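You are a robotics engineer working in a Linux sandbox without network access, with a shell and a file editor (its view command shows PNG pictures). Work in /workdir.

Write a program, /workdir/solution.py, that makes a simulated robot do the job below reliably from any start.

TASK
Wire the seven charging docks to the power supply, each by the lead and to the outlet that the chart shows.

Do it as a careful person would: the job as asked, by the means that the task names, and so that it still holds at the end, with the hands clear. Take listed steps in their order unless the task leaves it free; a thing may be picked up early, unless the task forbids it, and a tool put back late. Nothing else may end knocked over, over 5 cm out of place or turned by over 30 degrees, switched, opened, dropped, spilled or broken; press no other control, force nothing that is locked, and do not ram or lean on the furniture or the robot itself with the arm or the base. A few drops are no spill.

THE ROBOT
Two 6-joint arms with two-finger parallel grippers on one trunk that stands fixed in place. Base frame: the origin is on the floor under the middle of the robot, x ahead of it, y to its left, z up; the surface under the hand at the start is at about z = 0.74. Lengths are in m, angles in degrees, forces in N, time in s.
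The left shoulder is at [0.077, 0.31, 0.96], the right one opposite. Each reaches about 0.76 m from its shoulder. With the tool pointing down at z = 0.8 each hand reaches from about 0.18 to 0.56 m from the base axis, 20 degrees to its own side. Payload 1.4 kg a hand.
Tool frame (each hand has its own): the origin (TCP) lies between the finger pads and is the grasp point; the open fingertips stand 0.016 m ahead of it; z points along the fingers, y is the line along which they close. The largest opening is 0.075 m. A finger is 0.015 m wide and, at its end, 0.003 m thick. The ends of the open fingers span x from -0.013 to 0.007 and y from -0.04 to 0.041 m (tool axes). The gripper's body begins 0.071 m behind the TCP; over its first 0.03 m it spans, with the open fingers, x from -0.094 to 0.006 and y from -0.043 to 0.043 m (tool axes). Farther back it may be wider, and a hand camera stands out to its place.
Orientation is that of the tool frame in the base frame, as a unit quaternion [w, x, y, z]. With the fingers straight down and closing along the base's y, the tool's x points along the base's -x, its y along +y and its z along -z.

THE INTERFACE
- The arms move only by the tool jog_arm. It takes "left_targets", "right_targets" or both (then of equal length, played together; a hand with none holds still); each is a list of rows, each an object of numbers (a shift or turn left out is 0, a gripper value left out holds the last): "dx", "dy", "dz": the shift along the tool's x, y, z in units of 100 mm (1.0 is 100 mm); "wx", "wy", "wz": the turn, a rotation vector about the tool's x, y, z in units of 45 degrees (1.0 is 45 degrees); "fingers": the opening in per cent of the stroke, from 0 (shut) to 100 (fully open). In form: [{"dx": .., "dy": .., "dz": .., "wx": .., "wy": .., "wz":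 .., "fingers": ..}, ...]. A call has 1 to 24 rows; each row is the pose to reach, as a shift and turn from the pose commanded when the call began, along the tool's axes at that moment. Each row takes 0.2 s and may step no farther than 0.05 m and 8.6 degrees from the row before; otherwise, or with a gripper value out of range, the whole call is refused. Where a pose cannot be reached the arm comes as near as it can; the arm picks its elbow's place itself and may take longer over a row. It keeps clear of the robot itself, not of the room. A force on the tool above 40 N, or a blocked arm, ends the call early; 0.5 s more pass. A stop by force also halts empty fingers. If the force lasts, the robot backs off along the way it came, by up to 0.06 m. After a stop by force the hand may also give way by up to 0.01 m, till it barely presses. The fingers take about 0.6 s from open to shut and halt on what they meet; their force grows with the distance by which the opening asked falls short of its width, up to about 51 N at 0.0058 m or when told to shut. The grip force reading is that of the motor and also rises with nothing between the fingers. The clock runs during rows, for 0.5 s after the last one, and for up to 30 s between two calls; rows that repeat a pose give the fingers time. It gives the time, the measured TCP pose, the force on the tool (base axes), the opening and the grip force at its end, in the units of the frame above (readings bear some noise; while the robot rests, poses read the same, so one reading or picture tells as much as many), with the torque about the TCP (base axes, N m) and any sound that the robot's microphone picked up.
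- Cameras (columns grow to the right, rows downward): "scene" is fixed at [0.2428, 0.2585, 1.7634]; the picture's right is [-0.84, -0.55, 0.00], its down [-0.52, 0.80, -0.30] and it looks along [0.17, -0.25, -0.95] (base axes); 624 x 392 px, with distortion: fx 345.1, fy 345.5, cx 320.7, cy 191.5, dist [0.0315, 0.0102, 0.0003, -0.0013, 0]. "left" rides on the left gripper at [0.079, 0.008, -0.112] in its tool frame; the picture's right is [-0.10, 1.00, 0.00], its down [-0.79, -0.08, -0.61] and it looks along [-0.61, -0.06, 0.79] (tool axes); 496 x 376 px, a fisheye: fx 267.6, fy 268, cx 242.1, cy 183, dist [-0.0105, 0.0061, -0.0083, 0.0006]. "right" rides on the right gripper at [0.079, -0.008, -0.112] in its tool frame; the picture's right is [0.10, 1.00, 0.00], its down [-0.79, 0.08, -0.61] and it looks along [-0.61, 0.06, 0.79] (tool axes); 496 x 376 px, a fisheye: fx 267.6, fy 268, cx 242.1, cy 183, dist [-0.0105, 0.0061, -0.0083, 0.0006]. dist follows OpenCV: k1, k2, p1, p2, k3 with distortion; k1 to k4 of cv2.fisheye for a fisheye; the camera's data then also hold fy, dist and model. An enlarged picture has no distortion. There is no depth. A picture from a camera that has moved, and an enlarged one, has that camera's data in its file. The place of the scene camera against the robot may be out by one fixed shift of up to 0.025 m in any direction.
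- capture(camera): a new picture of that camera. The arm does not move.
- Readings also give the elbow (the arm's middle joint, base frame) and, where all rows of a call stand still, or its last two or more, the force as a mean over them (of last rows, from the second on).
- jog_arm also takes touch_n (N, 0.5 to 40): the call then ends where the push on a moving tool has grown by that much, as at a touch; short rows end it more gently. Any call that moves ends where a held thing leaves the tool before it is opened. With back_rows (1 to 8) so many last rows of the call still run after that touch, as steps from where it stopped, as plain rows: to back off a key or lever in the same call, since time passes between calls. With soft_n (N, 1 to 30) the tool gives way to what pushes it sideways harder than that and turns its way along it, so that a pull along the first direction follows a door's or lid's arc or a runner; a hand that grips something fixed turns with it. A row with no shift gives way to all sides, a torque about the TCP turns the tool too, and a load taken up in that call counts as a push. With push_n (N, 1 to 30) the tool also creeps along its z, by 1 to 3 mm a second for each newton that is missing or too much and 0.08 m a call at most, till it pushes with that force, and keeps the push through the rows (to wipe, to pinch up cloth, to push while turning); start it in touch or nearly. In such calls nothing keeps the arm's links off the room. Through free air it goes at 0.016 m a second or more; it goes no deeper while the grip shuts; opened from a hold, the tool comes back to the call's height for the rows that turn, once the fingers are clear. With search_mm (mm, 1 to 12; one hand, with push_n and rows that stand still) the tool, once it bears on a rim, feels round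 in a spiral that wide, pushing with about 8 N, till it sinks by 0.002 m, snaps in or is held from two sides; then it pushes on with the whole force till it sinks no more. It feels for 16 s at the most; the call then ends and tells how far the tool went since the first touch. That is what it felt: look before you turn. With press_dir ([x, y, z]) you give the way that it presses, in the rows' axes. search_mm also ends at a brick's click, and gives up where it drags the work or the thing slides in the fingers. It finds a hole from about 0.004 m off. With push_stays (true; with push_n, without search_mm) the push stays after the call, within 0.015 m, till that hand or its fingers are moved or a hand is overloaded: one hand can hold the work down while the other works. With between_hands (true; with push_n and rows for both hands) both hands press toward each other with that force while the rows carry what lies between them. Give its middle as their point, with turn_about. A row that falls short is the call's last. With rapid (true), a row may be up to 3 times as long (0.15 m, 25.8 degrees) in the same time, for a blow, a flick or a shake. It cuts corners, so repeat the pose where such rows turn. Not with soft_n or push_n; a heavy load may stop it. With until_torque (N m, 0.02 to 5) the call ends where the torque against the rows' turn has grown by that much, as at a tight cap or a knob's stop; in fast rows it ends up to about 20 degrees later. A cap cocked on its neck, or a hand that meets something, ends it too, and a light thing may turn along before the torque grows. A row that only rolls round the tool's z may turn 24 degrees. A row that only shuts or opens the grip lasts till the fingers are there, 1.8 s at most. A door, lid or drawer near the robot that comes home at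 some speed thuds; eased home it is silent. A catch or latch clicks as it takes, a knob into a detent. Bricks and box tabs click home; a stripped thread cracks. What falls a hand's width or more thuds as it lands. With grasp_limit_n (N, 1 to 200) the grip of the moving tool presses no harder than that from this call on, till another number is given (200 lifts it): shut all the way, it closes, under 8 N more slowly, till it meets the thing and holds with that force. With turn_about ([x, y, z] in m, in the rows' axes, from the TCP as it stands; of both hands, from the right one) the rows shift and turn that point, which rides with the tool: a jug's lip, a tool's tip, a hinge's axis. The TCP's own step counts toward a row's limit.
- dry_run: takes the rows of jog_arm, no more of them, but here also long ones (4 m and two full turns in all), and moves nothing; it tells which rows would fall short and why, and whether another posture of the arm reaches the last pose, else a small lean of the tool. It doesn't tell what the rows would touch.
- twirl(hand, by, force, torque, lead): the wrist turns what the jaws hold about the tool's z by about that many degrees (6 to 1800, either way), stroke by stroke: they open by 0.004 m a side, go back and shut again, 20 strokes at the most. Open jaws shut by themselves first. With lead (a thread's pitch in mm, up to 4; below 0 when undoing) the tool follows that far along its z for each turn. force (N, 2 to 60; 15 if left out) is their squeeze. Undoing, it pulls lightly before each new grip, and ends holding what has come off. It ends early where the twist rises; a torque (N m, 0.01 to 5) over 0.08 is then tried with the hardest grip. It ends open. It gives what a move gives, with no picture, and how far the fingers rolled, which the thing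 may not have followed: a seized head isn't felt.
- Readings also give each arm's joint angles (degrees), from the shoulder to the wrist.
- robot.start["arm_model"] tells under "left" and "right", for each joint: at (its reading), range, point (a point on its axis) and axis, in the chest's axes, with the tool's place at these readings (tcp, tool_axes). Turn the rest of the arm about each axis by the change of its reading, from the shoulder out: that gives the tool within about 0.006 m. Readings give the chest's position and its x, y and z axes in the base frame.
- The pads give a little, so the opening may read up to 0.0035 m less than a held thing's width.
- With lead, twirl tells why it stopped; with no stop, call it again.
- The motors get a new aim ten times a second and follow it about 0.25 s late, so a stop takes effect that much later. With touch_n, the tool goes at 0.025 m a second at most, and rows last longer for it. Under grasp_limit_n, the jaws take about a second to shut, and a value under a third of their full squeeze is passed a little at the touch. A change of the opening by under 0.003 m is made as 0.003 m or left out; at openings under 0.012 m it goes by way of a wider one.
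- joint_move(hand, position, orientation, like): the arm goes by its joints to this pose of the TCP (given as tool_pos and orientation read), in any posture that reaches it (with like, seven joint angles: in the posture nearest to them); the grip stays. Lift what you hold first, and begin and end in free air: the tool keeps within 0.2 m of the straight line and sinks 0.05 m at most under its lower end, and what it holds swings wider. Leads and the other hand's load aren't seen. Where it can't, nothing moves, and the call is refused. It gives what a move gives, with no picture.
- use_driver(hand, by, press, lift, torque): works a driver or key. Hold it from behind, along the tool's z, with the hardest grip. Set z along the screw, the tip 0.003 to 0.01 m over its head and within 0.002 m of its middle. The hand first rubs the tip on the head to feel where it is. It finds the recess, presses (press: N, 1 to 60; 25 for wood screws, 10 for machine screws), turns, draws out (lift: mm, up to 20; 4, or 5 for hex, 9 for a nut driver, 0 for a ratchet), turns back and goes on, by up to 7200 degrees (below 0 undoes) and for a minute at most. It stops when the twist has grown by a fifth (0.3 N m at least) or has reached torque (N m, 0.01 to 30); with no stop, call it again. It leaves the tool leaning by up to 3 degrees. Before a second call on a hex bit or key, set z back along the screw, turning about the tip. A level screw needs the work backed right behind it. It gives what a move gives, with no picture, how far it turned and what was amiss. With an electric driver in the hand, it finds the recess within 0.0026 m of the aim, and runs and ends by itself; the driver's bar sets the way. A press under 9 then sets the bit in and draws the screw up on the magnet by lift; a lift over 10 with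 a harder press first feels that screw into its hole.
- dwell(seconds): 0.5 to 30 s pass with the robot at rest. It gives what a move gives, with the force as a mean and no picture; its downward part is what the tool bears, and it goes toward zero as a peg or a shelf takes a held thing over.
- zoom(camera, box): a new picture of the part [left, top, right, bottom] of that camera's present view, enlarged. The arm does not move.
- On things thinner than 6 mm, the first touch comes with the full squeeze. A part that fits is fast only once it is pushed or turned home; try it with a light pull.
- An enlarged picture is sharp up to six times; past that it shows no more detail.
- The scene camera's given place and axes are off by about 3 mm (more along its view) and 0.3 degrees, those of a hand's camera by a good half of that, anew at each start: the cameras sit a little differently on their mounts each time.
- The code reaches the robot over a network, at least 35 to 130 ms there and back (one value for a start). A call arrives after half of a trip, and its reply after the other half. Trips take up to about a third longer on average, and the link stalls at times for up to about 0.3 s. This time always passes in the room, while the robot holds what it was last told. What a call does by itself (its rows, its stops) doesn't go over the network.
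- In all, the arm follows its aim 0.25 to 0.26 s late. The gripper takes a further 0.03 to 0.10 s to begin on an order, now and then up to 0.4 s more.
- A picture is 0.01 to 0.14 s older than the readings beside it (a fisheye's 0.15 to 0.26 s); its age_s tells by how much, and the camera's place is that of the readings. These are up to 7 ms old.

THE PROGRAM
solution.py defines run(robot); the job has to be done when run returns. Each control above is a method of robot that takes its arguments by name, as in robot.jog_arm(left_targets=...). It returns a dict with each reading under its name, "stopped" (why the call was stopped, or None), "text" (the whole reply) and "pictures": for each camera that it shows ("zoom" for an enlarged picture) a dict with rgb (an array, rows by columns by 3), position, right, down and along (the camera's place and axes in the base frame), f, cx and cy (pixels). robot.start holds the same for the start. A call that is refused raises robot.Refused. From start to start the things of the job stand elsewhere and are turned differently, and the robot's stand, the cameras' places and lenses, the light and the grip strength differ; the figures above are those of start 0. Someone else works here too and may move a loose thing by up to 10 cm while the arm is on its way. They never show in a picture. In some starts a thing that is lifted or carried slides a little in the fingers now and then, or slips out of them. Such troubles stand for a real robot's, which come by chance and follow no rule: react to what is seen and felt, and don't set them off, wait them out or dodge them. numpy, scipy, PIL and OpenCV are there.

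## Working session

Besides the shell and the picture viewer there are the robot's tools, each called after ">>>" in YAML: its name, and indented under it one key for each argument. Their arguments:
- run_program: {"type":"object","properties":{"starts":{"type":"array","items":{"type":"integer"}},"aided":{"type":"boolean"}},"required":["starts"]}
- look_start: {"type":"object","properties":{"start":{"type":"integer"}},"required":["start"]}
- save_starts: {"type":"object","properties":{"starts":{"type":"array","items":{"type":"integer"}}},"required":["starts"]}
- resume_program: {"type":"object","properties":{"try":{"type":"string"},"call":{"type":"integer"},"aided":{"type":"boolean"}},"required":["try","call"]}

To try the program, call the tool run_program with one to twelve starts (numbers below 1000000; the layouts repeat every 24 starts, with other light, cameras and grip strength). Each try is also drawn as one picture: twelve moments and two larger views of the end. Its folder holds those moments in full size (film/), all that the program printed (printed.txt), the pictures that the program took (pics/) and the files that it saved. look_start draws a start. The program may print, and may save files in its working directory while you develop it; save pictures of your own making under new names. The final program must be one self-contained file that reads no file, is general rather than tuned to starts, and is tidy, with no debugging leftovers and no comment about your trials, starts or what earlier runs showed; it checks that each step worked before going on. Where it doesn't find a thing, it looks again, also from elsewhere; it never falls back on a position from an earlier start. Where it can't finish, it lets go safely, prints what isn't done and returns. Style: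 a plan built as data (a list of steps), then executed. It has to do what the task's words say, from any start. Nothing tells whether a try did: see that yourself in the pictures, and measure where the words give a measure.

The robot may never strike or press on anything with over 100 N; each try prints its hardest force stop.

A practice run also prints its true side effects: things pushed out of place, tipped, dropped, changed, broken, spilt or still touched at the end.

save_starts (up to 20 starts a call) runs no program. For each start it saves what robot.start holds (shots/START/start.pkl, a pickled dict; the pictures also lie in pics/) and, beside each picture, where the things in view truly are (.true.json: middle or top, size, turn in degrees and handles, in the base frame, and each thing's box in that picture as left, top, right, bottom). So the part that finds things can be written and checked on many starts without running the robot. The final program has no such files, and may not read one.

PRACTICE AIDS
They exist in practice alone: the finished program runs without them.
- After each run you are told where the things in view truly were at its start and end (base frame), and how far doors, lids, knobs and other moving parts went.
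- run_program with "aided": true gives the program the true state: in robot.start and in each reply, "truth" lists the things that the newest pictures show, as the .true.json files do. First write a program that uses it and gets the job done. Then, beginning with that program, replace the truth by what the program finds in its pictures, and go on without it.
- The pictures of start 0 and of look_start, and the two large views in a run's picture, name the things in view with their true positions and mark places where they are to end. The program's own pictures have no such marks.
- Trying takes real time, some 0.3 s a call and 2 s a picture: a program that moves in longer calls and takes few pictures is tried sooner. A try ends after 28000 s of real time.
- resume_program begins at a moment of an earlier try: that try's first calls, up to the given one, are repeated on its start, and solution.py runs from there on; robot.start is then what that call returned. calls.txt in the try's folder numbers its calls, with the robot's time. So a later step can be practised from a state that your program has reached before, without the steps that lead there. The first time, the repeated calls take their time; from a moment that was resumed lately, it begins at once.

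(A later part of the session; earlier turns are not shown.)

```bash
cd /workdir; cat src/f_hand.py
```

```text
# ------------------------------------------------------------------------- handling one plug

OPENING = 22 * MM
GRIPPED = (12 * MM, 14.4 * MM)  # the opening that is read with a plug's body alone in the fingers
EMPTY = 0.5 * MM  # an opening under this means that the fingers hold nothing
HEEL = np.array([6 * MM, 0, 16 * MM])  # the rear corner of the fingertips, in the tool frame
CARRY = 80 * MM  # the height at which a plug clears the station's sockets and the other leads
CLEAR = -135 * MM  # plugs this far back lie behind the loops of the leads that are wired
AT_REST = np.r_[4 * MM, 4 * MM, 1.5 * MM, 1e-6, 3 * DEG, 3 * DEG]  # slack of a plug seen before
IN_HAND = np.r_[4 * MM, 2 * MM, 1.5 * MM, 1e-6, 6 * DEG, 2 * DEG]  # slack of a held plug


def holding(tilt=TILT, behind=3 * MM, shallower=0.0, reverse=False):
    """The pose of a held plug in the tool frame, with the fingertips behind its middle."""
    plug = plug_pose(behind + 16 * MM * np.sin(tilt), 0, -11 * MM - shallower, np.pi * reverse)
    return np.linalg.inv(tool_pose([0, 0, 0], tilt)) @ plug


def seated(socket, short=0.0):
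    """The pose of a plug in a socket, or this far short of it."""
    return pose(position=SOCKETS[socket] - [HALF + short, 0, 0])


def tool_for(plug, hold):
    return plug @ np.linalg.inv(hold)


def is_firm(arm, hold, margin=0.0):
    """Whether the fingers have a plug's body so squarely that it cannot slip under a push."""
    along, _, height = apply(np.linalg.inv(hold), HEEL)
    return abs(along + 7.5 * MM) < 8.5 * MM - margin and height < 1 * MM - margin and 12.9 * MM < arm.width < GRIPPED[1]


def can_insert(arm, socket, hold, elbow=45 * DEG, room=7 * MM):
    tool = tool_for(seated(socket), hold)
    above = shifted(tool, [-42 * MM, 0, CARRY - SOCKETS[socket][2]])
    return clearance(tool) > room and arm.reaches(tool, elbow) and arm.reaches(above, elbow)


def backed_off(arm, tool, rise, back):
    """A pose above this one and behind it, as far as the arm has room for that."""
    forward = unit(np.cross(tool[:3, 1], UP))
    spots = [shifted(tool, UP * rise - forward * back * share) for share in (1, 0.6, 0.3, 0)]
    return next(filter(arm.reaches, spots), spots[-1])


def hover(arm, place, hold, opening):
    """Comes in from behind, under what hangs over a place, and looks at it from close by."""
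    tool = tool_for(place, hold)
    arm.move(backed_off(arm, tool, 75 * MM, 40 * MM), opening=opening)
    arm.move(backed_off(arm, tool, 30 * MM, 14 * MM), pace=20 * MM)
    return arm.look(box_round(place[:3, 3] + UP * 5 * MM, [34 * MM, 30 * MM, 17 * MM]))


def close_on(arm, place, hold):
    """Lowers the fingers the last of the way round a plug or a cable, and shuts them."""
    cradle, middle = hold[:3, 3], place[:3, 3]
    arm.move(shifted(tool_for(place, hold), UP * 12 * MM), pace=10 * MM)
    arm.trim(cradle, middle, place[:3, :2].T, 1 * MM)
    arm.creep(cradle, middle, free=False)
    short = (apply(arm.tool, cradle) - middle)[2]
    if short > 2 * MM:
        arm.creep(cradle, middle - UP * min(short, 5 * MM), free=False)
    say("down", round(short * 1000, 1), (apply(arm.tool, cradle) - middle) * 1000)
    arm.grip(0)


def grasp(arm, colour, plug, hold, sight=UP):
    """Comes down on a plug and closes on it. Returns its pose in the hand.

    The plug may lie higher than was thought, along the line of sight on which it was seen.
    """
    view = hover(arm, plug, hold, OPENING)
    x, y = plug[:2, 3]
    priors = [shifted(plug, sight / sight[2] * rise * MM) for rise in (0, 6, 12)]
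    priors += [other for _, other in find_plugs(view, colour, (x - 16 * MM, x + 16 * MM, y - 16 * MM, y + 16 * MM))
               if other[:3, 0] @ plug[:3, 0] > 0.9 and abs((other[:3, 3] - plug[:3, 3]) @ plug[:3, 1]) < 9 * MM]
    fits = [fit_plug(view, colour, prior, AT_REST, 5 * MM) for prior in priors]
    say("hover", *[show(p) + " %.2f" % a for p, a in fits])
    plug, agreement = max(fits, key=lambda fit: fit[1] - 0.01 * fit[0][2, 3] / MM - 0.01 * distance(fit[0], plug) / MM)
    if agreement < 0.4:
        raise Trouble(f"the {colour} plug is no longer where it was")
    close_on(arm, plug, hold)
    if arm.width > GRIPPED[1]:
        say("too wide", arm.width)
        arm.grip(OPENING - 2 * MM)
        arm.creep(hold[:3, 3], plug[:3, 3] + UP * 3.5 * MM, free=False)
        arm.grip(0)
    say("grip", arm.width)
    if arm.width < GRIPPED[0]:
        raise Trouble(f"the fingers missed the {colour} plug")
    slip = (np.linalg.inv(plug) @ arm.tool @ hold)[:3, 3]
    return hold @ pose(position=-slip * [1, 0, 1])


def grasp_cable(arm, colour, place, hold):
    """Comes down on a cable and closes on it. The white one may not show in the hand's shade."""
    view = hover(arm, place, hold, 17 * MM)
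    (own, others), offsets = lead_masks(view, colour), np.arange(-9, 9.1, 0.5)
    shares = [share_of(view, own, place, range(-6, 7), offset + np.arange(-2.5, 3)) - 0.02 * abs(offset)
              for offset in offsets]
    say("cable", offsets[np.argmax(shares)], round(max(shares), 2))
    if max(shares) > 0.4:
        place = shifted(place, place[:3, 1] * offsets[np.argmax(shares)] * MM)
    elif colour != "white" or share_of(view, others, place, range(-6, 7), range(-6, 7)) > 0.1:
        raise Trouble(f"the {colour} cable is no longer where it was")
    close_on(arm, place, hold)
    say("grip", arm.width)
    if arm.width < EMPTY:
        raise Trouble(f"the fingers missed the {colour} cable")


def check_hold(arm, colour, hold, also=()):
    """Measures how the plug sits in the fingers. Returns that and the picture."""
    view = arm.look(np.vstack([apply(arm.tool @ hold, box_round([0, 0, 0], [20 * MM, 16 * MM, 14 * MM])), *also]))
    plug, agreement = fit_plug(view, colour, arm.tool @ hold, IN_HAND, shaded=colour == "white")
    say("held", show(tool_pose([0, 0, 0], TILT) @ np.linalg.inv(arm.tool) @ plug), round(agreement, 2), "heel", apply(np.linalg.inv(plug) @ arm.tool, HEEL) * 1000, "expected", apply(np.linalg.inv(hold), HEEL) * 1000, "w", arm.width)
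    if arm.width < GRIPPED[0] or agreement < 0.35:
        raise Trouble(f"the {colour} plug sits badly in the fingers")
    return np.linalg.inv(arm.tool) @ plug, view


def haul(arm, colour, *tools, pace=25 * MM):
    """Takes what the hand holds through these poses in stages, feeling for a snagged lead."""
    least = GRIPPED[0] if arm.width > GRIPPED[0] else EMPTY
    for tool in tools:
        for stage in stages(arm.tool, tool, 70 * MM):
            if not arm.joints_for(stage)[1] and tool is not tools[-1]:
                continue
            before = arm.tool
            arm.move(stage, pace=pace)
            say("  haul", show(arm.tool @ holding()), "strain %.1f" % (arm.strain / DEG), arm.width)
            if arm.width < least:
                raise Trouble(f"the {colour} lead slipped out of the fingers")
            if arm.strain > 5 * DEG:
                arm.move(before, free=False)
                raise Trouble(f"the {colour} lead is snagged")


def carry(arm, colour, hold, goal, height):
    """Takes the held plug over to goal at this height."""
    rise = height - (arm.tool @ hold)[2, 3]
    lift = [backed_off(arm, arm.tool, rise, 0.3 * rise)] if rise > 12 * MM else []
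    over = [tool_for(shifted(goal, UP * (height - goal[2, 3])), hold)] if height > goal[2, 3] + 8 * MM else []
    haul(arm, colour, *lift, *over, tool_for(goal, hold))


def aloft(arm, x, y, z, tilts=(30, 45, 60, 75, 90)):
    """A pose that the arm reaches at this height, as near to x and y as it can."""
    spots = (tool_pose([x + ahead * MM, y + arm.side * aside * MM, z], tilt * DEG)
             for aside in range(0, 300, 30) for ahead in (0, 20, 40) for tilt in tilts)
    return next(filter(arm.reaches, spots), arm.tool)


def swing_over(arm, colour, y, height):
    """Takes the held plug sideways in an arc, so that its cable is lifted over the other leads."""
    rise = max(CARRY - arm.tool[2, 3], 0)
    haul(arm, colour, backed_off(arm, arm.tool, rise, 0.3 * rise), aloft(arm, -55 * MM, y, height))


def draw_out(arm, colour, landing, toward):
    """Lifts a lead by the held plug till it hangs clear of the others, and lays it on top of them.

    The plug is tipped up as it rises, so that what lies on it slides off. The other plug comes
    down near landing, and the hand ends beside that, on the side of toward.
    """
    x, y = min(arm.tool[0, 3], -80 * MM), np.clip(arm.tool[1, 3], -330 * MM, 330 * MM)
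    back, side = landing
    offset = np.copysign(max(abs(toward - side) / 2, 60 * MM), toward - side)
    up = [aloft(arm, x, y, z * MM, (75, 60, 45, 90)) for z in (130, 250, 360, 460)]
    down = [aloft(arm, back + ahead * MM, side, z * MM) for ahead, z in ((30, 460), (30, 370), (-50, 260))]
    haul(arm, colour, *up, *down, aloft(arm, -110 * MM, side + offset, 130 * MM))


def withdraw(arm):
    """Lifts a hand above the leads."""
    rise = 115 * MM - arm.tool[2, 3]
    if rise > 10 * MM:
        arm.move(backed_off(arm, arm.tool, rise, 35 * MM))


def let_go(arm):
    """Opens the fingers a little and lifts them clear."""
    arm.relax()
    arm.grip(OPENING)
    arm.move(backed_off(arm, arm.tool, 36 * MM, 9 * MM), pace=12 * MM, free=False)
    withdraw(arm)


def lay_down(arm, colour, hold, spot):
    far = np.linalg.norm(difference(spot, arm.tool @ hold)[:2]) > 80 * MM
    carry(arm, colour, hold, shifted(spot, UP * 12 * MM), 50 * MM if far else 20 * MM)
    arm.creep(hold[:3, 3], spot[:3, 3] + UP * 1 * MM, free=False)
    let_go(arm)


def tug(arm, colour, hold, spot):
    """Draws a plug by its held cable out from under what lies on it, and trails it to a spot."""
    out = shifted(arm.tool, UP * 10 * MM - (arm.tool @ hold)[:3, 0] * 35 * MM)
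    end = shifted(tool_for(spot, hold), UP * 8 * MM)
    way = [out] if arm.reaches(out) and clearance(out) > 0 else []
    if abs(difference(end, (way or [arm.tool])[0])[:3] @ spot[:3, 1]) > 25 * MM:
        way.append(shifted(end, UP * 25 * MM + spot[:3, 0] * 45 * MM))
    haul(arm, colour, *way, end, pace=15 * MM)
    let_go(arm)


def push(arm, hold, mouth, depth, forces):
    """Pushes the held plug along the socket's axis. Returns how far its tip is from the mouth."""
    tip = apply(hold, TIP)
    arm.press(tool_for(pose(position=mouth - TIP + [depth, 0, 0]), hold), tip, forces)
    say("  push", forces, (apply(arm.tool, tip) - mouth) * 1000, arm.width, arm.sounds)
    return apply(arm.tool, tip) - mouth


def push_home(arm, hold, mouth):
    """Pushes ever harder while the plug stays on the socket's axis. Returns whether it went in."""
    def is_straight(off):
        return np.abs(off[1:]).max() < 5 * MM and is_firm(arm, hold)

    arm.sounds = ""
    for depth, forces, deepest in ((8, (4, 4), 14), (10, (8, 11, 11), 18), (11, (11, 15, 18, 20, 20), 20),
                                   (12, (12, 18, 23, 26, 26), 22)):
        off = push(arm, hold, mouth, depth * MM, forces)
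        if "snap" in arm.sounds:
            return True
        if off[0] > deepest * MM or not is_straight(off):
            break
    off = push(arm, hold, mouth, -10 * MM, (0, 0))
    if off[0] > 0 and is_straight(off):
        push(arm, hold, mouth, 12 * MM, (10, 18, 24, 28, 31, 31))
        return True
    return False


def insert(arm, colour, socket, gripped):
    """Lines the held plug up with the socket by sight and pushes it in till it snaps."""
    mouth, across, hold = SOCKETS[socket], np.eye(3)[1:], gripped

    def line_up():
        arm.move(tool_for(seated(socket, 32 * MM), hold), tool_for(seated(socket, 22 * MM), hold), pace=8 * MM)

    def measure():
        measured, view = check_hold(arm, colour, gripped, box_round(mouth, [0, 10 * MM, 10 * MM]))
        if not (is_firm(arm, measured) and can_insert(arm, socket, measured, 33 * DEG, 2 * MM)):
            raise Trouble(f"the {colour} plug has shifted in the fingers")
        return measured, view

    carry(arm, colour, hold, seated(socket, 42 * MM), CARRY)
    line_up()
    take_bearings(arm, arm.look(box=WIDE))
    for aside in np.array([(0, 0, -0.6), (0, 0, -2), (0, 0, 1), (0, 2, -1), (0, -2, -1)]) * MM:
        hold, view = measure()
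        if np.linalg.norm(difference(arm.tool @ hold, seated(socket))[4:]) > 2.5 * DEG:
            line_up()
            hold, view = measure()
        pixel = find_socket(view, mouth)
        goal = (mouth if pixel is None else view.on_plane(pixel, 0, mouth[0])) + aside
        tip = apply(hold, TIP)
        say("socket", pixel is not None, (goal - mouth) * 1000, "tip", (apply(arm.tool, tip) - goal) * 1000, "bias", arm.bias / DEG, "elbow %d" % (arm.joints[2] / DEG))
        arm.trim(tip, goal, across, 1.5 * MM)
        arm.creep(tip, goal - [3 * MM, 0, 0])
        arm.trim(tip, goal, across)
        say("near", (apply(arm.tool, tip) - goal) * 1000)
        if np.abs(across @ (apply(arm.tool, tip) - goal)).max() < 2 * MM:
            arm.creep(tip, goal + [7 * MM, 0, 0], free=False)
            say("poke", (apply(arm.tool, tip) - goal) * 1000)
            if push_home(arm, hold, goal):
                return
        line_up()
    raise Trouble(f"the {colour} plug does not go into {socket}")


def free_hand(arm):
    """Lays down whatever a hand holds after a step went wrong, and lifts it."""
    x, y, z = arm.tool[:3, 3]
    if EMPTY < arm.width < 16 * MM and z > 5 * MM:
        spots = [tool_pose([min(x, back), y, TABLE + 23 * MM], tilt) for back in (CLEAR, -90 * MM) for tilt in (TILT, 0)]
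        down = next(filter(arm.reaches, spots), spots[2])
        with contextlib.suppress(Trouble):
            arm.move(shifted(arm.tool, [down[0, 3] - x, 0, 0]), down, pace=15 * MM, free=False)
    with contextlib.suppress(Trouble):
        if arm.width < OPENING - 1 * MM or z < 20 * MM:
            let_go(arm)
        withdraw(arm)
```

```bash
cd /workdir; cat src/g_job.py; cat dev/tail_rec.py
```

```text
# ------------------------------------------------------------------------------------ the job

LEADS = {socket: colour for outlet, colour, dock in CHART for socket in (f"outlet {outlet}", f"{dock} dock")}

# A way to take a plug: to "insert" it at once, to "move" it first, or to "tug" it by its cable.
# The place is what the fingers close on, and the hold is that place in the tool frame.
Grip = collections.namedtuple("Grip", "cost purpose plug arm place hold")


class Job:
    """Knows where the plugs lie and which are in, and carries out the plan's steps."""

    def __init__(self, robot):
        self.arms = {name: Arm(robot, name) for name in ("left", "right")}
        self.arms["left"].partner, self.arms["right"].partner = self.arms["right"], self.arms["left"]
        self.ready = []  # the arms that know where the station is
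        self.lying = {colour: [] for colour in COLOURS}  # loose plugs, the last seen at the end
        self.plugged = set()
        self.tried = []  # the grips made since the last plug went in
        self.attempted = set()  # the sockets that a plug has been brought to
        self.overview = None
        self.stagger = itertools.cycle((0, 35 * MM, -35 * MM))  # so that no search repeats the last one

    def use(self, arm):
        """Gets the other arm out of this one's way."""
        park(arm.partner)
        return arm

    def nearest_arm(self, y):
        if not self.ready:
            raise Trouble("neither hand has found the station")
        return min(self.ready, key=lambda arm: abs(apply(arm.base, [0, arm.side * 0.31, 0])[1] - y))

    def wired(self):
        """The colours of the leads that are plugged in at one end or both."""
        return {LEADS[socket] for socket in self.plugged}

    def loose_ends(self, colour):
        return 2 - sum(LEADS[socket] == colour for socket in self.plugged)

    # Finding plugs.

    def loose_plugs(self, view, colour, area):
        """The plugs of a lead that a picture shows lying in an area, not those in sockets."""
        eye = view.camera[:3, 3]
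        homes = [seated(socket)[:3, 3] for socket in self.plugged if LEADS[socket] == colour]
        found = [(merit, plug) for merit, plug in find_plugs(view, colour, area)
                 if all(np.linalg.norm(np.cross(home - eye, unit(plug[:3, 3] - eye))) > 11 * MM for home in homes)]
        return [plug for rank, (merit, plug) in enumerate(found[:self.loose_ends(colour)]) if rank == 0 or merit > 1.35]

    def survey(self, y, colours, arm, x=-215 * MM, tilt=0.0):
        """Looks down on the table round y and notes the loose plugs of these colours there."""
        spots = [(hand, tool_pose([x, y * share, 160 * MM], tilt))
                 for share in (1, 0.8, 0.6) for hand in (arm, self.nearest_arm(y))]
        arm, spot = next(((hand, spot) for hand, spot in spots if hand.reaches(spot)), (None, None))
        if arm is None:
            return []
        self.use(arm).move(spot, pace=45 * MM, opening=STROKE)
        area = (x - 85 * MM, 65 * MM, max(y - 170 * MM, -385 * MM), min(y + 170 * MM, 425 * MM))
        self.overview = arm.look([(depth, side, TABLE) for depth in area[:2] for side in area[2:]])
        seen = []
        for colour in colours:
            found = self.loose_plugs(self.overview, colour, area)
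            others = [plug for plug in self.lying[colour] if all(distance(plug, new) > 25 * MM for new in found)]
            self.lying[colour] = (others + found)[-2:]
            seen += found
        say("survey", arm.name, round(y * 1000), *[c + show(p) for c in colours for p in self.lying[c] if any(p is q for q in seen)])
        return seen

    def find(self, colour, toward):
        """Looks for the loose plugs of a lead: where they were last, then all over the table."""
        known = [plug[1, 3] for plug in self.lying[colour]] or [toward]
        hint = np.mean([y for y in known if abs(y - known[-1]) < 120 * MM])
        arm = self.nearest_arm(toward)
        sweep = np.arange(-300, 301, 100) * MM + next(self.stagger)
        for y in dict.fromkeys([hint, toward, *sorted(sweep, key=lambda y: abs(y - hint))]):
            seen = (self.survey(y, [colour], arm) or self.survey(y, [colour], arm, -140 * MM, 12 * DEG)
                    or self.inspect(arm, colour, plug_pose(-60 * MM, y, TABLE + RADIUS, 0))[0])
            if seen:
                return seen
        raise Trouble(f"no loose {colour} plug is in sight")

    def inspect(self, arm, colour, plug):
        """Looks down on a plug and its cable from close by. Returns the plugs there and the picture."""
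        heading = (heading_of(plug) + np.pi / 2) % np.pi - np.pi / 2
        spots = ((hand, tool_pose(plug[:3, 3] + turn([0, 0, heading * share]) @ [-back * MM, 0, 125 * MM],
                                  tilt * DEG, heading * share))
                 for share in (1, 0.5, 0) for hand in (arm, self.nearest_arm(plug[1, 3]))
                 for back, tilt in ((40, 0), (25, 10), (0, 0), (60, 20), (100, 20)))
        arm, spot = next(((hand, spot) for hand, spot in spots
                          if clearance(spot, self.plugged) > 10 * MM and hand.reaches(spot)), (None, None))
        view = self.overview
        if arm is not None:
            self.use(arm).move(spot, pace=40 * MM, opening=STROKE)
            tail = plug[:3, 3] + turn([0, 0, heading]) @ [-120 * MM, 0, 0]
            view = arm.look(np.vstack([box_round(plug[:3, 3], [45 * MM, 65 * MM, 0]), tail]))
        x, y = plug[:2, 3]
        return self.loose_plugs(view, colour, (x - 50 * MM, x + 50 * MM, y - 60 * MM, y + 60 * MM)), view

    # Choosing how to take a plug and where to put it.

    def can_grasp(self, arm, place, hold):
        tools = [shifted(tool_for(place, hold), UP * rise * MM) for rise in (0, 75, 20, 40)]
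        return all(clearance(tool, self.plugged) > 1 * MM for tool in tools) and all(map(arm.reaches, tools[:2]))

    def body_grips(self, view, colour, plug, socket):
        """Ways to take a plug by its body, dearer the more other things lie on it or beside it."""
        own, others = lead_masks(view, colour)
        leads = np.maximum(own, others)
        straight = {(arm, tilt): 0.04 * (not can_insert(arm, socket, holding(tilt * DEG), 58 * DEG))
                    for arm in self.ready for tilt in (30, 36, 22) if socket}
        for behind, reverse in itertools.product((3, 1, 6, -3, -7), (False, True)):
            xs = (np.arange(-9, 12) - behind) * (1 - 2 * reverse)
            near, wide = (max(share_of(view, leads, plug, xs, side * np.arange(10, far)) for side in (-1, 1))
                          for far in (15, 23))
            crowding = (1.3 * share_of(view, others, plug, xs, range(-6, 7), 3) + 0.5 * max(0, wide - 0.45)
                        + 0.4 * share_of(view, others, plug, range(-14, 20), range(-6, 7), 3))
            for arm, tilt, shallow in itertools.product(self.ready, (30, 36, 22, 43, 12, 3), (False, True)):
                hold = holding(tilt * DEG, behind * MM, 3.5 * MM * shallow, reverse)
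                cost = (crowding + (0.04 + 0.15 * near if shallow else 0.35 * near) + 0.002 * abs(behind - 3)
                        + 0.002 * abs(tilt - 30) + 0.3 * reverse)
                yield Grip(cost + 0.2, "move", plug, arm, plug, hold)
                if (arm, tilt) in straight and behind > 0 and not reverse:
                    yield Grip(cost + straight[arm, tilt], "insert", plug, arm, plug, hold)

    def cable_grips(self, view, colour, plug):
        """Ways to take a plug's cable where it lies bare on the table."""
        own, others = lead_masks(view, colour)
        leads, beside = np.maximum(own, others), np.r_[-12:-4, 5:13]
        tugs = sum(grip.purpose == "tug" for grip in self.tried)
        for frame in trace_cable(view, colour, plug, 125 * MM)[5:-1]:
            place = shifted(frame, UP * (TABLE + CABLE - frame[2, 3]))
            cost = (0.27 + 0.08 * tugs + 0.6 * (1 - share_of(view, own, frame, range(-9, 10), [0]))
                    + share_of(view, leads, frame, range(-10, 17), beside) + 0.7 * distance(place, plug) - 0.035)
            for arm, tilt, reverse in itertools.product(self.ready, (3, 20), (False, True)):
                yield Grip(cost + 0.002 * tilt + 0.2 * reverse, "tug", plug, arm, place, holding(tilt * DEG, 0, 0, reverse))

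    def choose(self, view, colour, plugs, toward, socket, sure=True):
        """The cheapest grip that an arm can make.

        Plugs that are not surely seen are only tugged. So, by preference, is a plug whose cable
        runs under a wired lead: lifting it would thread one through the other.
        """
        def price(grip):
            gaps = np.array([distance(tool_for(grip.place, grip.hold), tool_for(old.place, old.hold)) for old in self.tried])
            return (grip.cost + 0.5 * np.linalg.norm(grip.plug[:3, 3] - toward)
                    + 0.02 * (grip.arm is not self.nearest_arm(toward[1] if grip.purpose == "insert" else grip.plug[1, 3]))
                    + np.sum(0.03 * np.exp(-(gaps / (3 * MM)) ** 2) + 0.13 * np.exp(-(gaps / (14 * MM)) ** 2)))

        grips, covers = [], self.wired() - {colour}
        for plug in plugs:
            depth, drag = last_crossing(view, colour, plug, covers, 125 * MM), 2 * abs(plug[1, 3] - toward[1])
            say("crossing", round(depth * 1000))
            ways = [*self.cable_grips(view, colour, plug), *(self.body_grips(view, colour, plug, socket) if sure else ())]
            grips += [way._replace(cost=way.cost + drag * (distance(way.place, plug) < depth)) for way in ways]
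        for grip in sorted(grips, key=price):
            if self.can_grasp(grip.arm, grip.place, grip.hold):
                if grip.purpose != "insert" or can_insert(grip.arm, socket, grip.hold):
                    return grip
        raise Trouble(f"no hand can get at the {colour} plug")

    def free_spot(self, arm, colour, plug, hold, wish, socket, facing=0.0):
        """A bare place near wish for a held plug, from where it can be taken to its socket."""
        own, others = lead_masks(self.overview, colour)
        taken = np.maximum(0.3 * own, others)
        room = np.stack(np.broadcast_arrays(np.arange(-24, 27, 3)[:, None], np.arange(-18, 19, 2), 0), axis=-1) * MM
        plugs = np.array([other[:3, 3] for others in self.lying.values() for other in others] + [plug[:3, 3]])
        options = []
        for x, y, heading in itertools.product(range(-155, -45, 15), range(-320, 321, 10), (0, -30, 30, -60, 60, -90, 90)):
            spot = plug_pose(x * MM, y * MM, TABLE + RADIUS, heading * DEG)
            if np.linalg.norm(plugs - spot[:3, 3], axis=1).min() > 30 * MM:
                pixels = self.overview.project(apply(spot, room))
                crowd = sample(taken, pixels).mean() + 0.1 * (1 - self.overview.inside(pixels).mean())
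                options.append((np.linalg.norm(spot[:2, 3] - wish) + 0.5 * crowd + 0.08 * abs(heading * DEG - facing), spot))
        takers = [(other, holding(tilt * DEG)) for other in self.ready for tilt in (30, 36)
                  if socket is None or can_insert(other, socket, holding(tilt * DEG))]
        fallback = None
        for _, spot in sorted(options, key=lambda option: option[0])[:1500]:
            if self.can_grasp(arm, spot, hold):
                if any(self.can_grasp(other, shifted(spot, [0, -other.side * 20 * MM, 0]), grip) for other, grip in takers):
                    return spot
                fallback = spot if fallback is None else fallback
        if fallback is None:
            raise Trouble("there is no place to lay the plug down")
        return fallback

    def note_move(self, colour, plug, spot=None):
        """Notes that a plug is gone from its place, and where it lies now."""
        self.lying[colour] = [other for other in self.lying[colour] if distance(other, plug) > 20 * MM]
        self.lying[colour] += [] if spot is None else [spot]

    def take(self, colour, plugs, toward, landing, socket=None):
        """Picks up one of these plugs, or only tugs it free. Returns the grip; None after a tug.

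        A lead that lies under a wired one, or out at the side, is drawn out to landing.
        """
        astray = colour not in self.wired() and any(
            abs(plug[1, 3]) > 340 * MM or last_crossing(self.overview, colour, plug, self.wired(), 190 * MM) for plug in plugs)
        rough = min(plugs, key=lambda plug: np.linalg.norm(plug[:3, 3] - toward)
                    + 0.06 * sum(distance(old.plug, plug) < 20 * MM for old in self.tried))
        seen, view = self.inspect(self.nearest_arm((rough[1, 3] + toward[1]) / 2), colour, rough)
        grip = self.choose(view, colour, seen or [rough], toward, socket, bool(seen))
        say("choice", grip.purpose, grip.arm.name, "%.2f" % grip.cost, show(grip.plug), len(seen), "place", show(grip.place), "hold", show(tool_pose([0, 0, 0], TILT) @ grip.hold))
        self.tried.append(grip)
        arm, plug = self.use(grip.arm), grip.plug
        if grip.purpose == "tug":
            hold = grip.hold @ pose(position=[distance(grip.place, plug), 0, RADIUS - CABLE])
            x, y, _ = apply(plug, [-70 * MM, 0, 0])
            spot = self.free_spot(arm, colour, plug, hold, [min(x, CLEAR - 15 * MM), y], socket, heading_of(plug))
            say("tug", colour, show(spot))
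            grasp_cable(arm, colour, grip.place, grip.hold)
            self.note_move(colour, plug, spot)
            tug(arm, colour, hold, spot)
            return None
        hold = grasp(arm, colour, plug, grip.hold, view.camera[:3, 3] - plug[:3, 3])
        arm.move(backed_off(arm, arm.tool, 12 * MM, 20 * MM), backed_off(arm, arm.tool, 40 * MM, 36 * MM), pace=10 * MM)
        hold, view = check_hold(arm, colour, hold)
        draped = share_of(view, lead_masks(view, colour)[1], arm.tool @ hold, range(-12, 14), range(-5, 6), 6) > 0.06
        fit = (grip.purpose == "insert" and not draped and is_firm(arm, hold, 1 * MM)
               and can_insert(arm, socket, hold, 36 * DEG, 4 * MM))
        say("fit", fit, "draped", draped)
        self.note_move(colour, plug)
        if astray and is_firm(arm, hold):
            say("draw out", landing * 1000)
            self.lying[colour] = [plug_pose(*landing, TABLE + RADIUS, 0)]
            draw_out(arm, colour, landing, toward[1])
        return grip._replace(hold=hold, purpose="insert" if fit else "move")

    def put(self, colour, grip, wish, socket=None):
        spot = self.free_spot(grip.arm, colour, grip.plug, grip.hold, wish, socket)
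        say("put", colour, show(spot))
        self.lying[colour].append(spot)
        lay_down(grip.arm, colour, grip.hold, spot)

    # The steps of the plan.

    def get_bearings(self, hand):
        """Learns where the station is for one hand, and where the plugs lie on its side."""
        arm = self.use(self.arms[hand])
        calibrate(arm)
        if arm not in self.ready:
            self.ready.append(arm)
        for y in (70 * MM, 230 * MM):
            self.survey(arm.side * y, COLOURS, arm)

    def move_back(self, colour):
        """Lays the plugs of a lead behind the place where the loops of other leads will lie."""
        for _ in range(3):
            plug = max(self.find(colour, 150 * MM), key=lambda plug: plug[0, 3])
            if plug[0, 3] < CLEAR + 25 * MM:
                return
            wish = np.array([CLEAR - 10 * MM, plug[1, 3]])
            grip = self.take(colour, [plug], np.r_[wish, TABLE], wish)
            if grip:
                self.put(colour, grip, wish)

    def connect(self, socket):
        """Puts a loose plug of the right lead into a socket."""
        colour, mouth = LEADS[socket], SOCKETS[socket]
        if socket in self.attempted:
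            self.attempted.remove(socket)
            short = self.shortfalls({socket})[socket]
            if short is not None:
                return self.reseat(socket, short)
        mate = next(other for other in LEADS if LEADS[other] == colour and other != socket)
        span = SOCKETS[mate][1] - mouth[1]
        landing = np.array([-120 * MM, np.clip(SOCKETS[mate][1] + np.sign(span) * 30 * MM, -220 * MM, 220 * MM)])
        for _ in range(6):
            grip = self.take(colour, self.find(colour, mouth[1]), mouth, landing, socket)
            if grip and grip.purpose == "insert":
                break
            if grip:
                self.put(colour, grip, (grip.arm.tool @ grip.hold)[:2, 3], socket)
        else:
            raise Trouble(f"the {colour} plug cannot be brought to {socket}")
        low, high = sorted((grip.arm.tool[1, 3], mouth[1]))
        if abs(span) < 100 * MM and any(low < plug[1, 3] < high for other, plugs in self.lying.items()
                                        for plug in plugs if other != colour and self.loose_ends(other)):
            say("swing")
            swing_over(grip.arm, colour, mouth[1], (220 if mate in self.plugged else 150) * MM)
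        self.attempted.add(socket)
        insert(grip.arm, colour, socket, grip.hold)
        self.attempted.remove(socket)
        self.plugged.add(socket)
        self.tried.clear()
        let_go(grip.arm)

    def shortfalls(self, sockets):
        """How far the plug in each of these sockets stands out, as seen from above; None if absent."""
        readings, empty = collections.defaultdict(list), set()
        for y in np.array([200, 70, -70, -200, -270, -135, 0, 135, 270]) * MM:
            near = {socket for socket in self.plugged | sockets if abs(SOCKETS[socket][1] - y) < 135 * MM}
            if all(readings[socket] for socket in near & sockets - empty):
                continue
            arm = self.use(self.nearest_arm(y))
            spots = [tool_pose([x * MM, y, 203 * MM], tilt * DEG) for x in (-5, -35, -65) for tilt in (15, 22)]
            arm.move(next(filter(arm.reaches, spots), spots[-1]), pace=45 * MM, opening=STROKE)
            view = arm.look(box_round([20 * MM, y, 27 * MM], [60 * MM, 150 * MM, 35 * MM]))
            for socket, short in standing_out(view, near).items():
                leads = np.maximum(*lead_masks(view, LEADS[socket]))
                if short is not None:
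                    readings[socket].append(short)
                elif share_of(view, leads, seated(socket), range(-10, 6), range(-4, 5)) < 0.4:
                    empty.add(socket)
        say("shortfalls", {s: np.round(np.array(r) * 1000, 1).tolist() for s, r in sorted(readings.items())}, empty)
        return {socket: np.mean(readings[socket]) if readings[socket] else None if socket in empty else 3 * MM
                for socket in sockets}

    def reseat(self, socket, short):
        """Grips a plug that has crept out of its socket and pushes it home again."""
        options = [(arm, holding(tilt * DEG)) for tilt in (30, 36, 22) for arm in self.ready]
        arm, hold = next(((arm, hold) for arm, hold in options if can_insert(arm, socket, hold)), options[0])
        self.use(arm).move(shifted(tool_for(seated(socket), hold), [-40 * MM, 0, 110 * MM]), pace=40 * MM)
        if find_socket(hover(arm, seated(socket), hold, OPENING), SOCKETS[socket]) is not None:
            withdraw(arm)
            self.plugged.discard(socket)
            return self.connect(socket)
        hold = grasp(arm, LEADS[socket], seated(socket, short), hold)
        if is_firm(arm, hold):
            push_home(arm, hold, SOCKETS[socket])
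        self.plugged.add(socket)
        let_go(arm)

    def check_all(self):
        """Looks at every socket, and mends what is not right."""
        for tolerance, last in ((1.3 * MM, False), (1.3 * MM, False), (1.6 * MM, False), (2 * MM, True)):
            shorts = self.shortfalls(set(SOCKETS))
            self.plugged = {socket for socket, short in shorts.items() if short is not None}
            faults = [socket for socket in SOCKETS if socket not in self.plugged or abs(shorts[socket]) > tolerance]
            if not faults:
                return
            if last:
                raise Trouble("these may not be right: " + ", ".join(faults))
            for socket in faults:
                self.carry_out(("reseat", socket, shorts[socket]) if socket in self.plugged else ("connect", socket), 2)

    def finish(self):
        for arm in self.arms.values():
            park(arm)

    def carry_out(self, step, attempts):
        """Carries out a step, freeing the hands after each miss. Returns why it failed, or None."""
        for _ in range(attempts):
            say("=====", step[0], step[1:])
            try:
                return getattr(self, step[0])(*step[1:])
            except (Trouble, self.arms["left"].robot.Refused) as trouble:
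                say("TROUBLE", trouble)
                reason = str(trouble)
                for arm in self.ready:
                    free_hand(arm)
        return reason


def standing_out(view, sockets):
    """How far the plugs in these sockets stand out, measured against each other; None if unseen."""
    slack = np.r_[6 * MM, 4 * MM, 0.3 * MM, 1e-6, 2 * DEG, 2 * DEG]
    fits = {socket: max((fit_plug(view, LEADS[socket], seated(socket, short), slack, 6 * MM) for short in (0, 6 * MM)),
                        key=lambda fit: fit[1]) for socket in sockets}
    seen = [socket for socket in sockets if fits[socket][1] > 0.45]
    shorts = dict.fromkeys(sockets)
    if seen:
        homes = np.array([seated(socket)[:3, 3] for socket in seen])
        pixels = view.project([fits[socket][0][:3, 3] for socket in seen])
        fit_camera(view, homes, pixels, view.camera, np.r_[[2 * MM] * 3, [0.4 * DEG] * 3], 0.6)
        for socket, home, pixel in zip(seen, homes, pixels):
            shorts[socket] = home[0] - view.on_plane(pixel, 2, home[2])[0]
    return shorts


def make_plan():
    """The steps, each as the name of one of Job's methods and its arguments.

    The order keeps finished loops off the leads that still wait, and fills each outlet before
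    the cable of the dock above it comes to hang in the way.
    """
    sockets = {colour: (f"outlet {number}", f"{dock} dock") for number, colour, dock in CHART}
    order = ("red", "green", "white", "orange", "purple", "yellow", "blue")
    return [("get_bearings", "left"), ("get_bearings", "right"),
            *([("move_back", "blue"), ("move_back", "yellow")] if MODE == "B" else []),
            *(("connect", socket) for colour in order for socket in sockets[colour]),
            ("check_all",), ("finish",)]


def run(robot):
    job = Job(robot)
    for step in make_plan():
        trouble = job.carry_out(step, 1 if step[0] == "check_all" else 5)
        if trouble:
            print("not done:", *step, "-", trouble)




# ---- development recorder
import pickle as _pickle, time as _time, traceback as _tb
np.set_printoptions(suppress=True, precision=2, linewidth=170)
_LOG = {"calls": [], "views": []}
class _Rec:
    def __init__(s, robot):
        s.r = robot; s.start = robot.start; s.Refused = robot.Refused
    def __getattr__(s, n):
        def f(**k):
            t = _time.time()
            r = getattr(s.r, n)(**k)
            _LOG["calls"].append((n, k, {a: b for a, b in r.items() if a != "pictures"}, _time.time() - t))
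            return r
        return f
_look = Arm.look
def _rec_look(self, *a, **k):
    v = _look(self, *a, **k)
    import sys
    d = dict(hand=self.name, camera0=v.camera.copy(), tool=self.tool, focal=v.focal, centre=v.centre, n=len(_LOG["calls"]), width=self.width,
             tag="/".join(sys._getframe(i).f_code.co_name for i in (3, 2, 1)), view=v)
    for old in _LOG["views"][-8:-7]:
        if "view" in old: old["camera"] = old.pop("view").camera
    _LOG["views"].append(d)
    return v
Arm.look = _rec_look
def say(*a):
    print(f"[c{len(_LOG['calls'])} v{len(_LOG['views']) - 1}]", *a)
_run = run
def run(robot):
    global MODE
    MODE = MODE[int(round(robot.start["left_tool_pos"][0] * 1e4)) % len(MODE)]
    print("MODE", MODE)
    t = _time.time()
    try:
        _run(_Rec(robot))
    finally:
        for d in _LOG["views"]:
            if "view" in d: d["camera"] = d.pop("view").camera
        _pickle.dump(_LOG, open("log.pkl", "wb"))
        print("real time", round(_time.time() - t), "in calls", round(sum(c[3] for c in _LOG["calls"])))
def show(p):
    return "(%.1f %.1f %.1f h%.1f p%.1f)" % (*(p[:3, 3] * 1000), heading_of(p) / DEG, pitch_of(p) / DEG)
```

```bash
cd /workdir; cat dev/sum.sh dev/seg.sh dev/vw.py dev/end.py dev/sim1.py dev/lay.py; ls runs | tail -20; nproc; free -g
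```

```text
#!/bin/bash
# condensed story of a run
for d in /workdir/runs/$1*; do echo "## $(basename $d) $(grep MODE $d/printed.txt)"; 
python3 - $d/printed.txt <<'P'
import sys,re
out=[];cur=None
for l in open(sys.argv[1]):
    m=re.match(r"\[c(\d+) v(-?\d+)\] (.*)",l)
    if not m:
        if l.startswith('not done') or 'Error' in l: out.append('\n  '+l.strip())
        continue
    c,v,t=m.groups()
    if t.startswith('====='):
        n=t.split()[1]; a=re.sub(r"[()',]",'',' '.join(t.split()[2:])).replace('outlet ','o').replace(' dock','')
        if n in('get_bearings','finish'): continue
        cur=' %s%s@%s'%({'connect':'','make_room':'room:','move_back':'back:'}.get(n,n+':'),a[:12],v)
        if n!='make_room': out.append(cur); cur=None
    else:
        k=None
        if t.startswith('TROUBLE'): k='[v%s %s]'%(v,t[8:].replace('the ','').replace(' plug','')[:40])
        elif t.startswith('put'): k='+put'
        elif t.startswith('socket'): k='.'
        elif t.startswith('tug'): k='+tug'
        elif t.startswith('draw out'): k='+DRAW'
        elif t.startswith('swing'): k='~'
        elif t.startswith('too wide'): k='+wide'
        elif 'pop' in t: k='+POP'
        if k:
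            if cur: out.append(cur); cur=None
            out.append(k)
print(''.join(out)[:int(2500)])
P
done
#!/bin/bash
# seg.sh run from to : printed lines between view numbers
awk -v a=$2 -v b=$3 '{ if (match($0,/ v-?[0-9]+\]/)) { v=substr($0,RSTART+2,RLENGTH-3)+0; if (v>=a && v<=b) print } }' /workdir/runs/$1/printed.txt | grep -v "stop: stopped in row . (.* hand): the arm was blocked;" | sed 's/  */ /g' | cut -c1-${4:-170}
exec(open('/workdir/dev/off.py').read())
ims=[]
for a in sys.argv[2:]:
    if 'start' in a: r=Run(a); continue
    im=cv2.imread(r.files[int(a)])[::-1,::-1].copy()
    cv2.putText(im,r.dir.split('/')[-1]+' v'+a+' '+r.views[int(a)]['tag'].split('/')[-1],(5,15),0,0.5,(0,255,255),1); ims.append(im)
mont(ims,'/workdir/v/a.png',int(sys.argv[1]),rot=False)
"""the middle two check views of each try of a run"""
__name__='x'
exec(open('/workdir/dev/off.py').read())
ims=[]
for d in sorted(glob.glob('/workdir/runs/'+sys.argv[1]+'_*')):
    r=Run(d.split('/')[-1]); ks=[k for k,v in enumerate(r.views) if 'shortfalls' in v['tag']][-4:]
    for k in ks:
        im=cv2.imread(r.files[k])[::-1,::-1].copy(); cv2.putText(im,d.split('/')[-1]+' v%d'%k,(5,15),0,0.5,(0,255,255),1); ims.append(im)
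mont(ims,'/workdir/v/a.png',4,rot=False)
exec(open('/workdir/dev/off.py').read())
import time
def say(*a): print(*a)
def show(p): return "(%.1f %.1f %.1f h%.1f p%.1f)" % (*(p[:3, 3] * 1000), heading_of(p) / DEG, pitch_of(p) / DEG)
def mkjob(y0):
    class R: start=pickle.load(open('/workdir/shots/0/start.pkl','rb'))
    job=Job(R)
    for a in job.arms.values():
        a.errors[:3]=-np.array([0.4955,y0,0.7645]); job.ready.append(a)
    return job
if __name__=='__main__':
  for y0 in (-0.02,-0.12):
    job=mkjob(y0)
    for t in (22,30,36,43):
        print(t,[ (s[:4]+s[-1], ''.join(a.name[0] for a in job.ready if can_insert(a,s,holding(t*DEG)))) for s in SOCKETS])
  print([(b,t,round(1000*clearance(tool_for(seated('outlet 4'),holding(t*DEG,b*MM))),1),round(1000*clearance(tool_for(seated('mister dock'),holding(t*DEG,b*MM))),1),apply(np.linalg.inv(holding(t*DEG,b*MM)),HEEL)[[0,2]].round(4)*1000) for b in (1,4,7) for t in (22,30,43)])
  job=mkjob(0); a=job.ready[0]
  for x,z in ((-90,130),(-90,250),(-90,360),(-90,460),(-180,460),(-70,460),(-70,360),(-170,260),(-110,130)):
    print(x,z,[next(((i,t) for i in range(0,300,30) for t in (30,45,60,75,90) if a.reaches(tool_pose(np.array([x,y+i,z])*MM,t*DEG))),None) for y in (400,300,200,100,0,-100)])
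import sys; sys.path.insert(0,'/workdir/dev')
import cv2,glob,json,pickle,numpy as np
from mont import mont
ims=[]
for s in range(24):
    st=pickle.load(open(f'/workdir/shots/{s}/start.pkl','rb')); p=st['pictures']['scene']
    R=np.array([p['right'],p['down'],p['along']],float); K=np.array([[p['f'],0,p['cx']],[0,p.get('fy',p['f']),p['cy']],[0,0,1]])
    xs=np.arange(0.62,0.17,-0.0018); ys=np.arange(0.40,-0.58,-0.0018)
    P=np.stack(np.broadcast_arrays(xs[:,None],ys,0.745),-1).reshape(-1,3)
    uv=cv2.projectPoints((P-np.array(p['position']))@R.T,np.zeros(3),np.zeros(3),K,np.array(p['dist'],float))[0].reshape(len(xs),len(ys),2).astype(np.float32)
    im=cv2.remap(np.ascontiguousarray(p['rgb'][:,:,::-1]),uv,None,cv2.INTER_CUBIC); im=np.clip(im*1.25,0,255).astype(np.uint8)
    cv2.putText(im,str(s),(5,20),0,0.7,(0,255,255),2); ims.append(im)
mont(ims,'/workdir/v/a.png',4,rot=False)
017_start18
017_start9
018_start25
018_start27
018_start28
018_start29
018_start32
018_start34
019_start36
019_start39
019_start41
019_start43
019_start44
019_start47
020_start60
020_start63
020_start65
020_start67
020_start68
020_start71
2
               total        used        free      shared  buff/cache   available
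Mem:               3           0           3           0           0           3
Swap:              0           0           0
```

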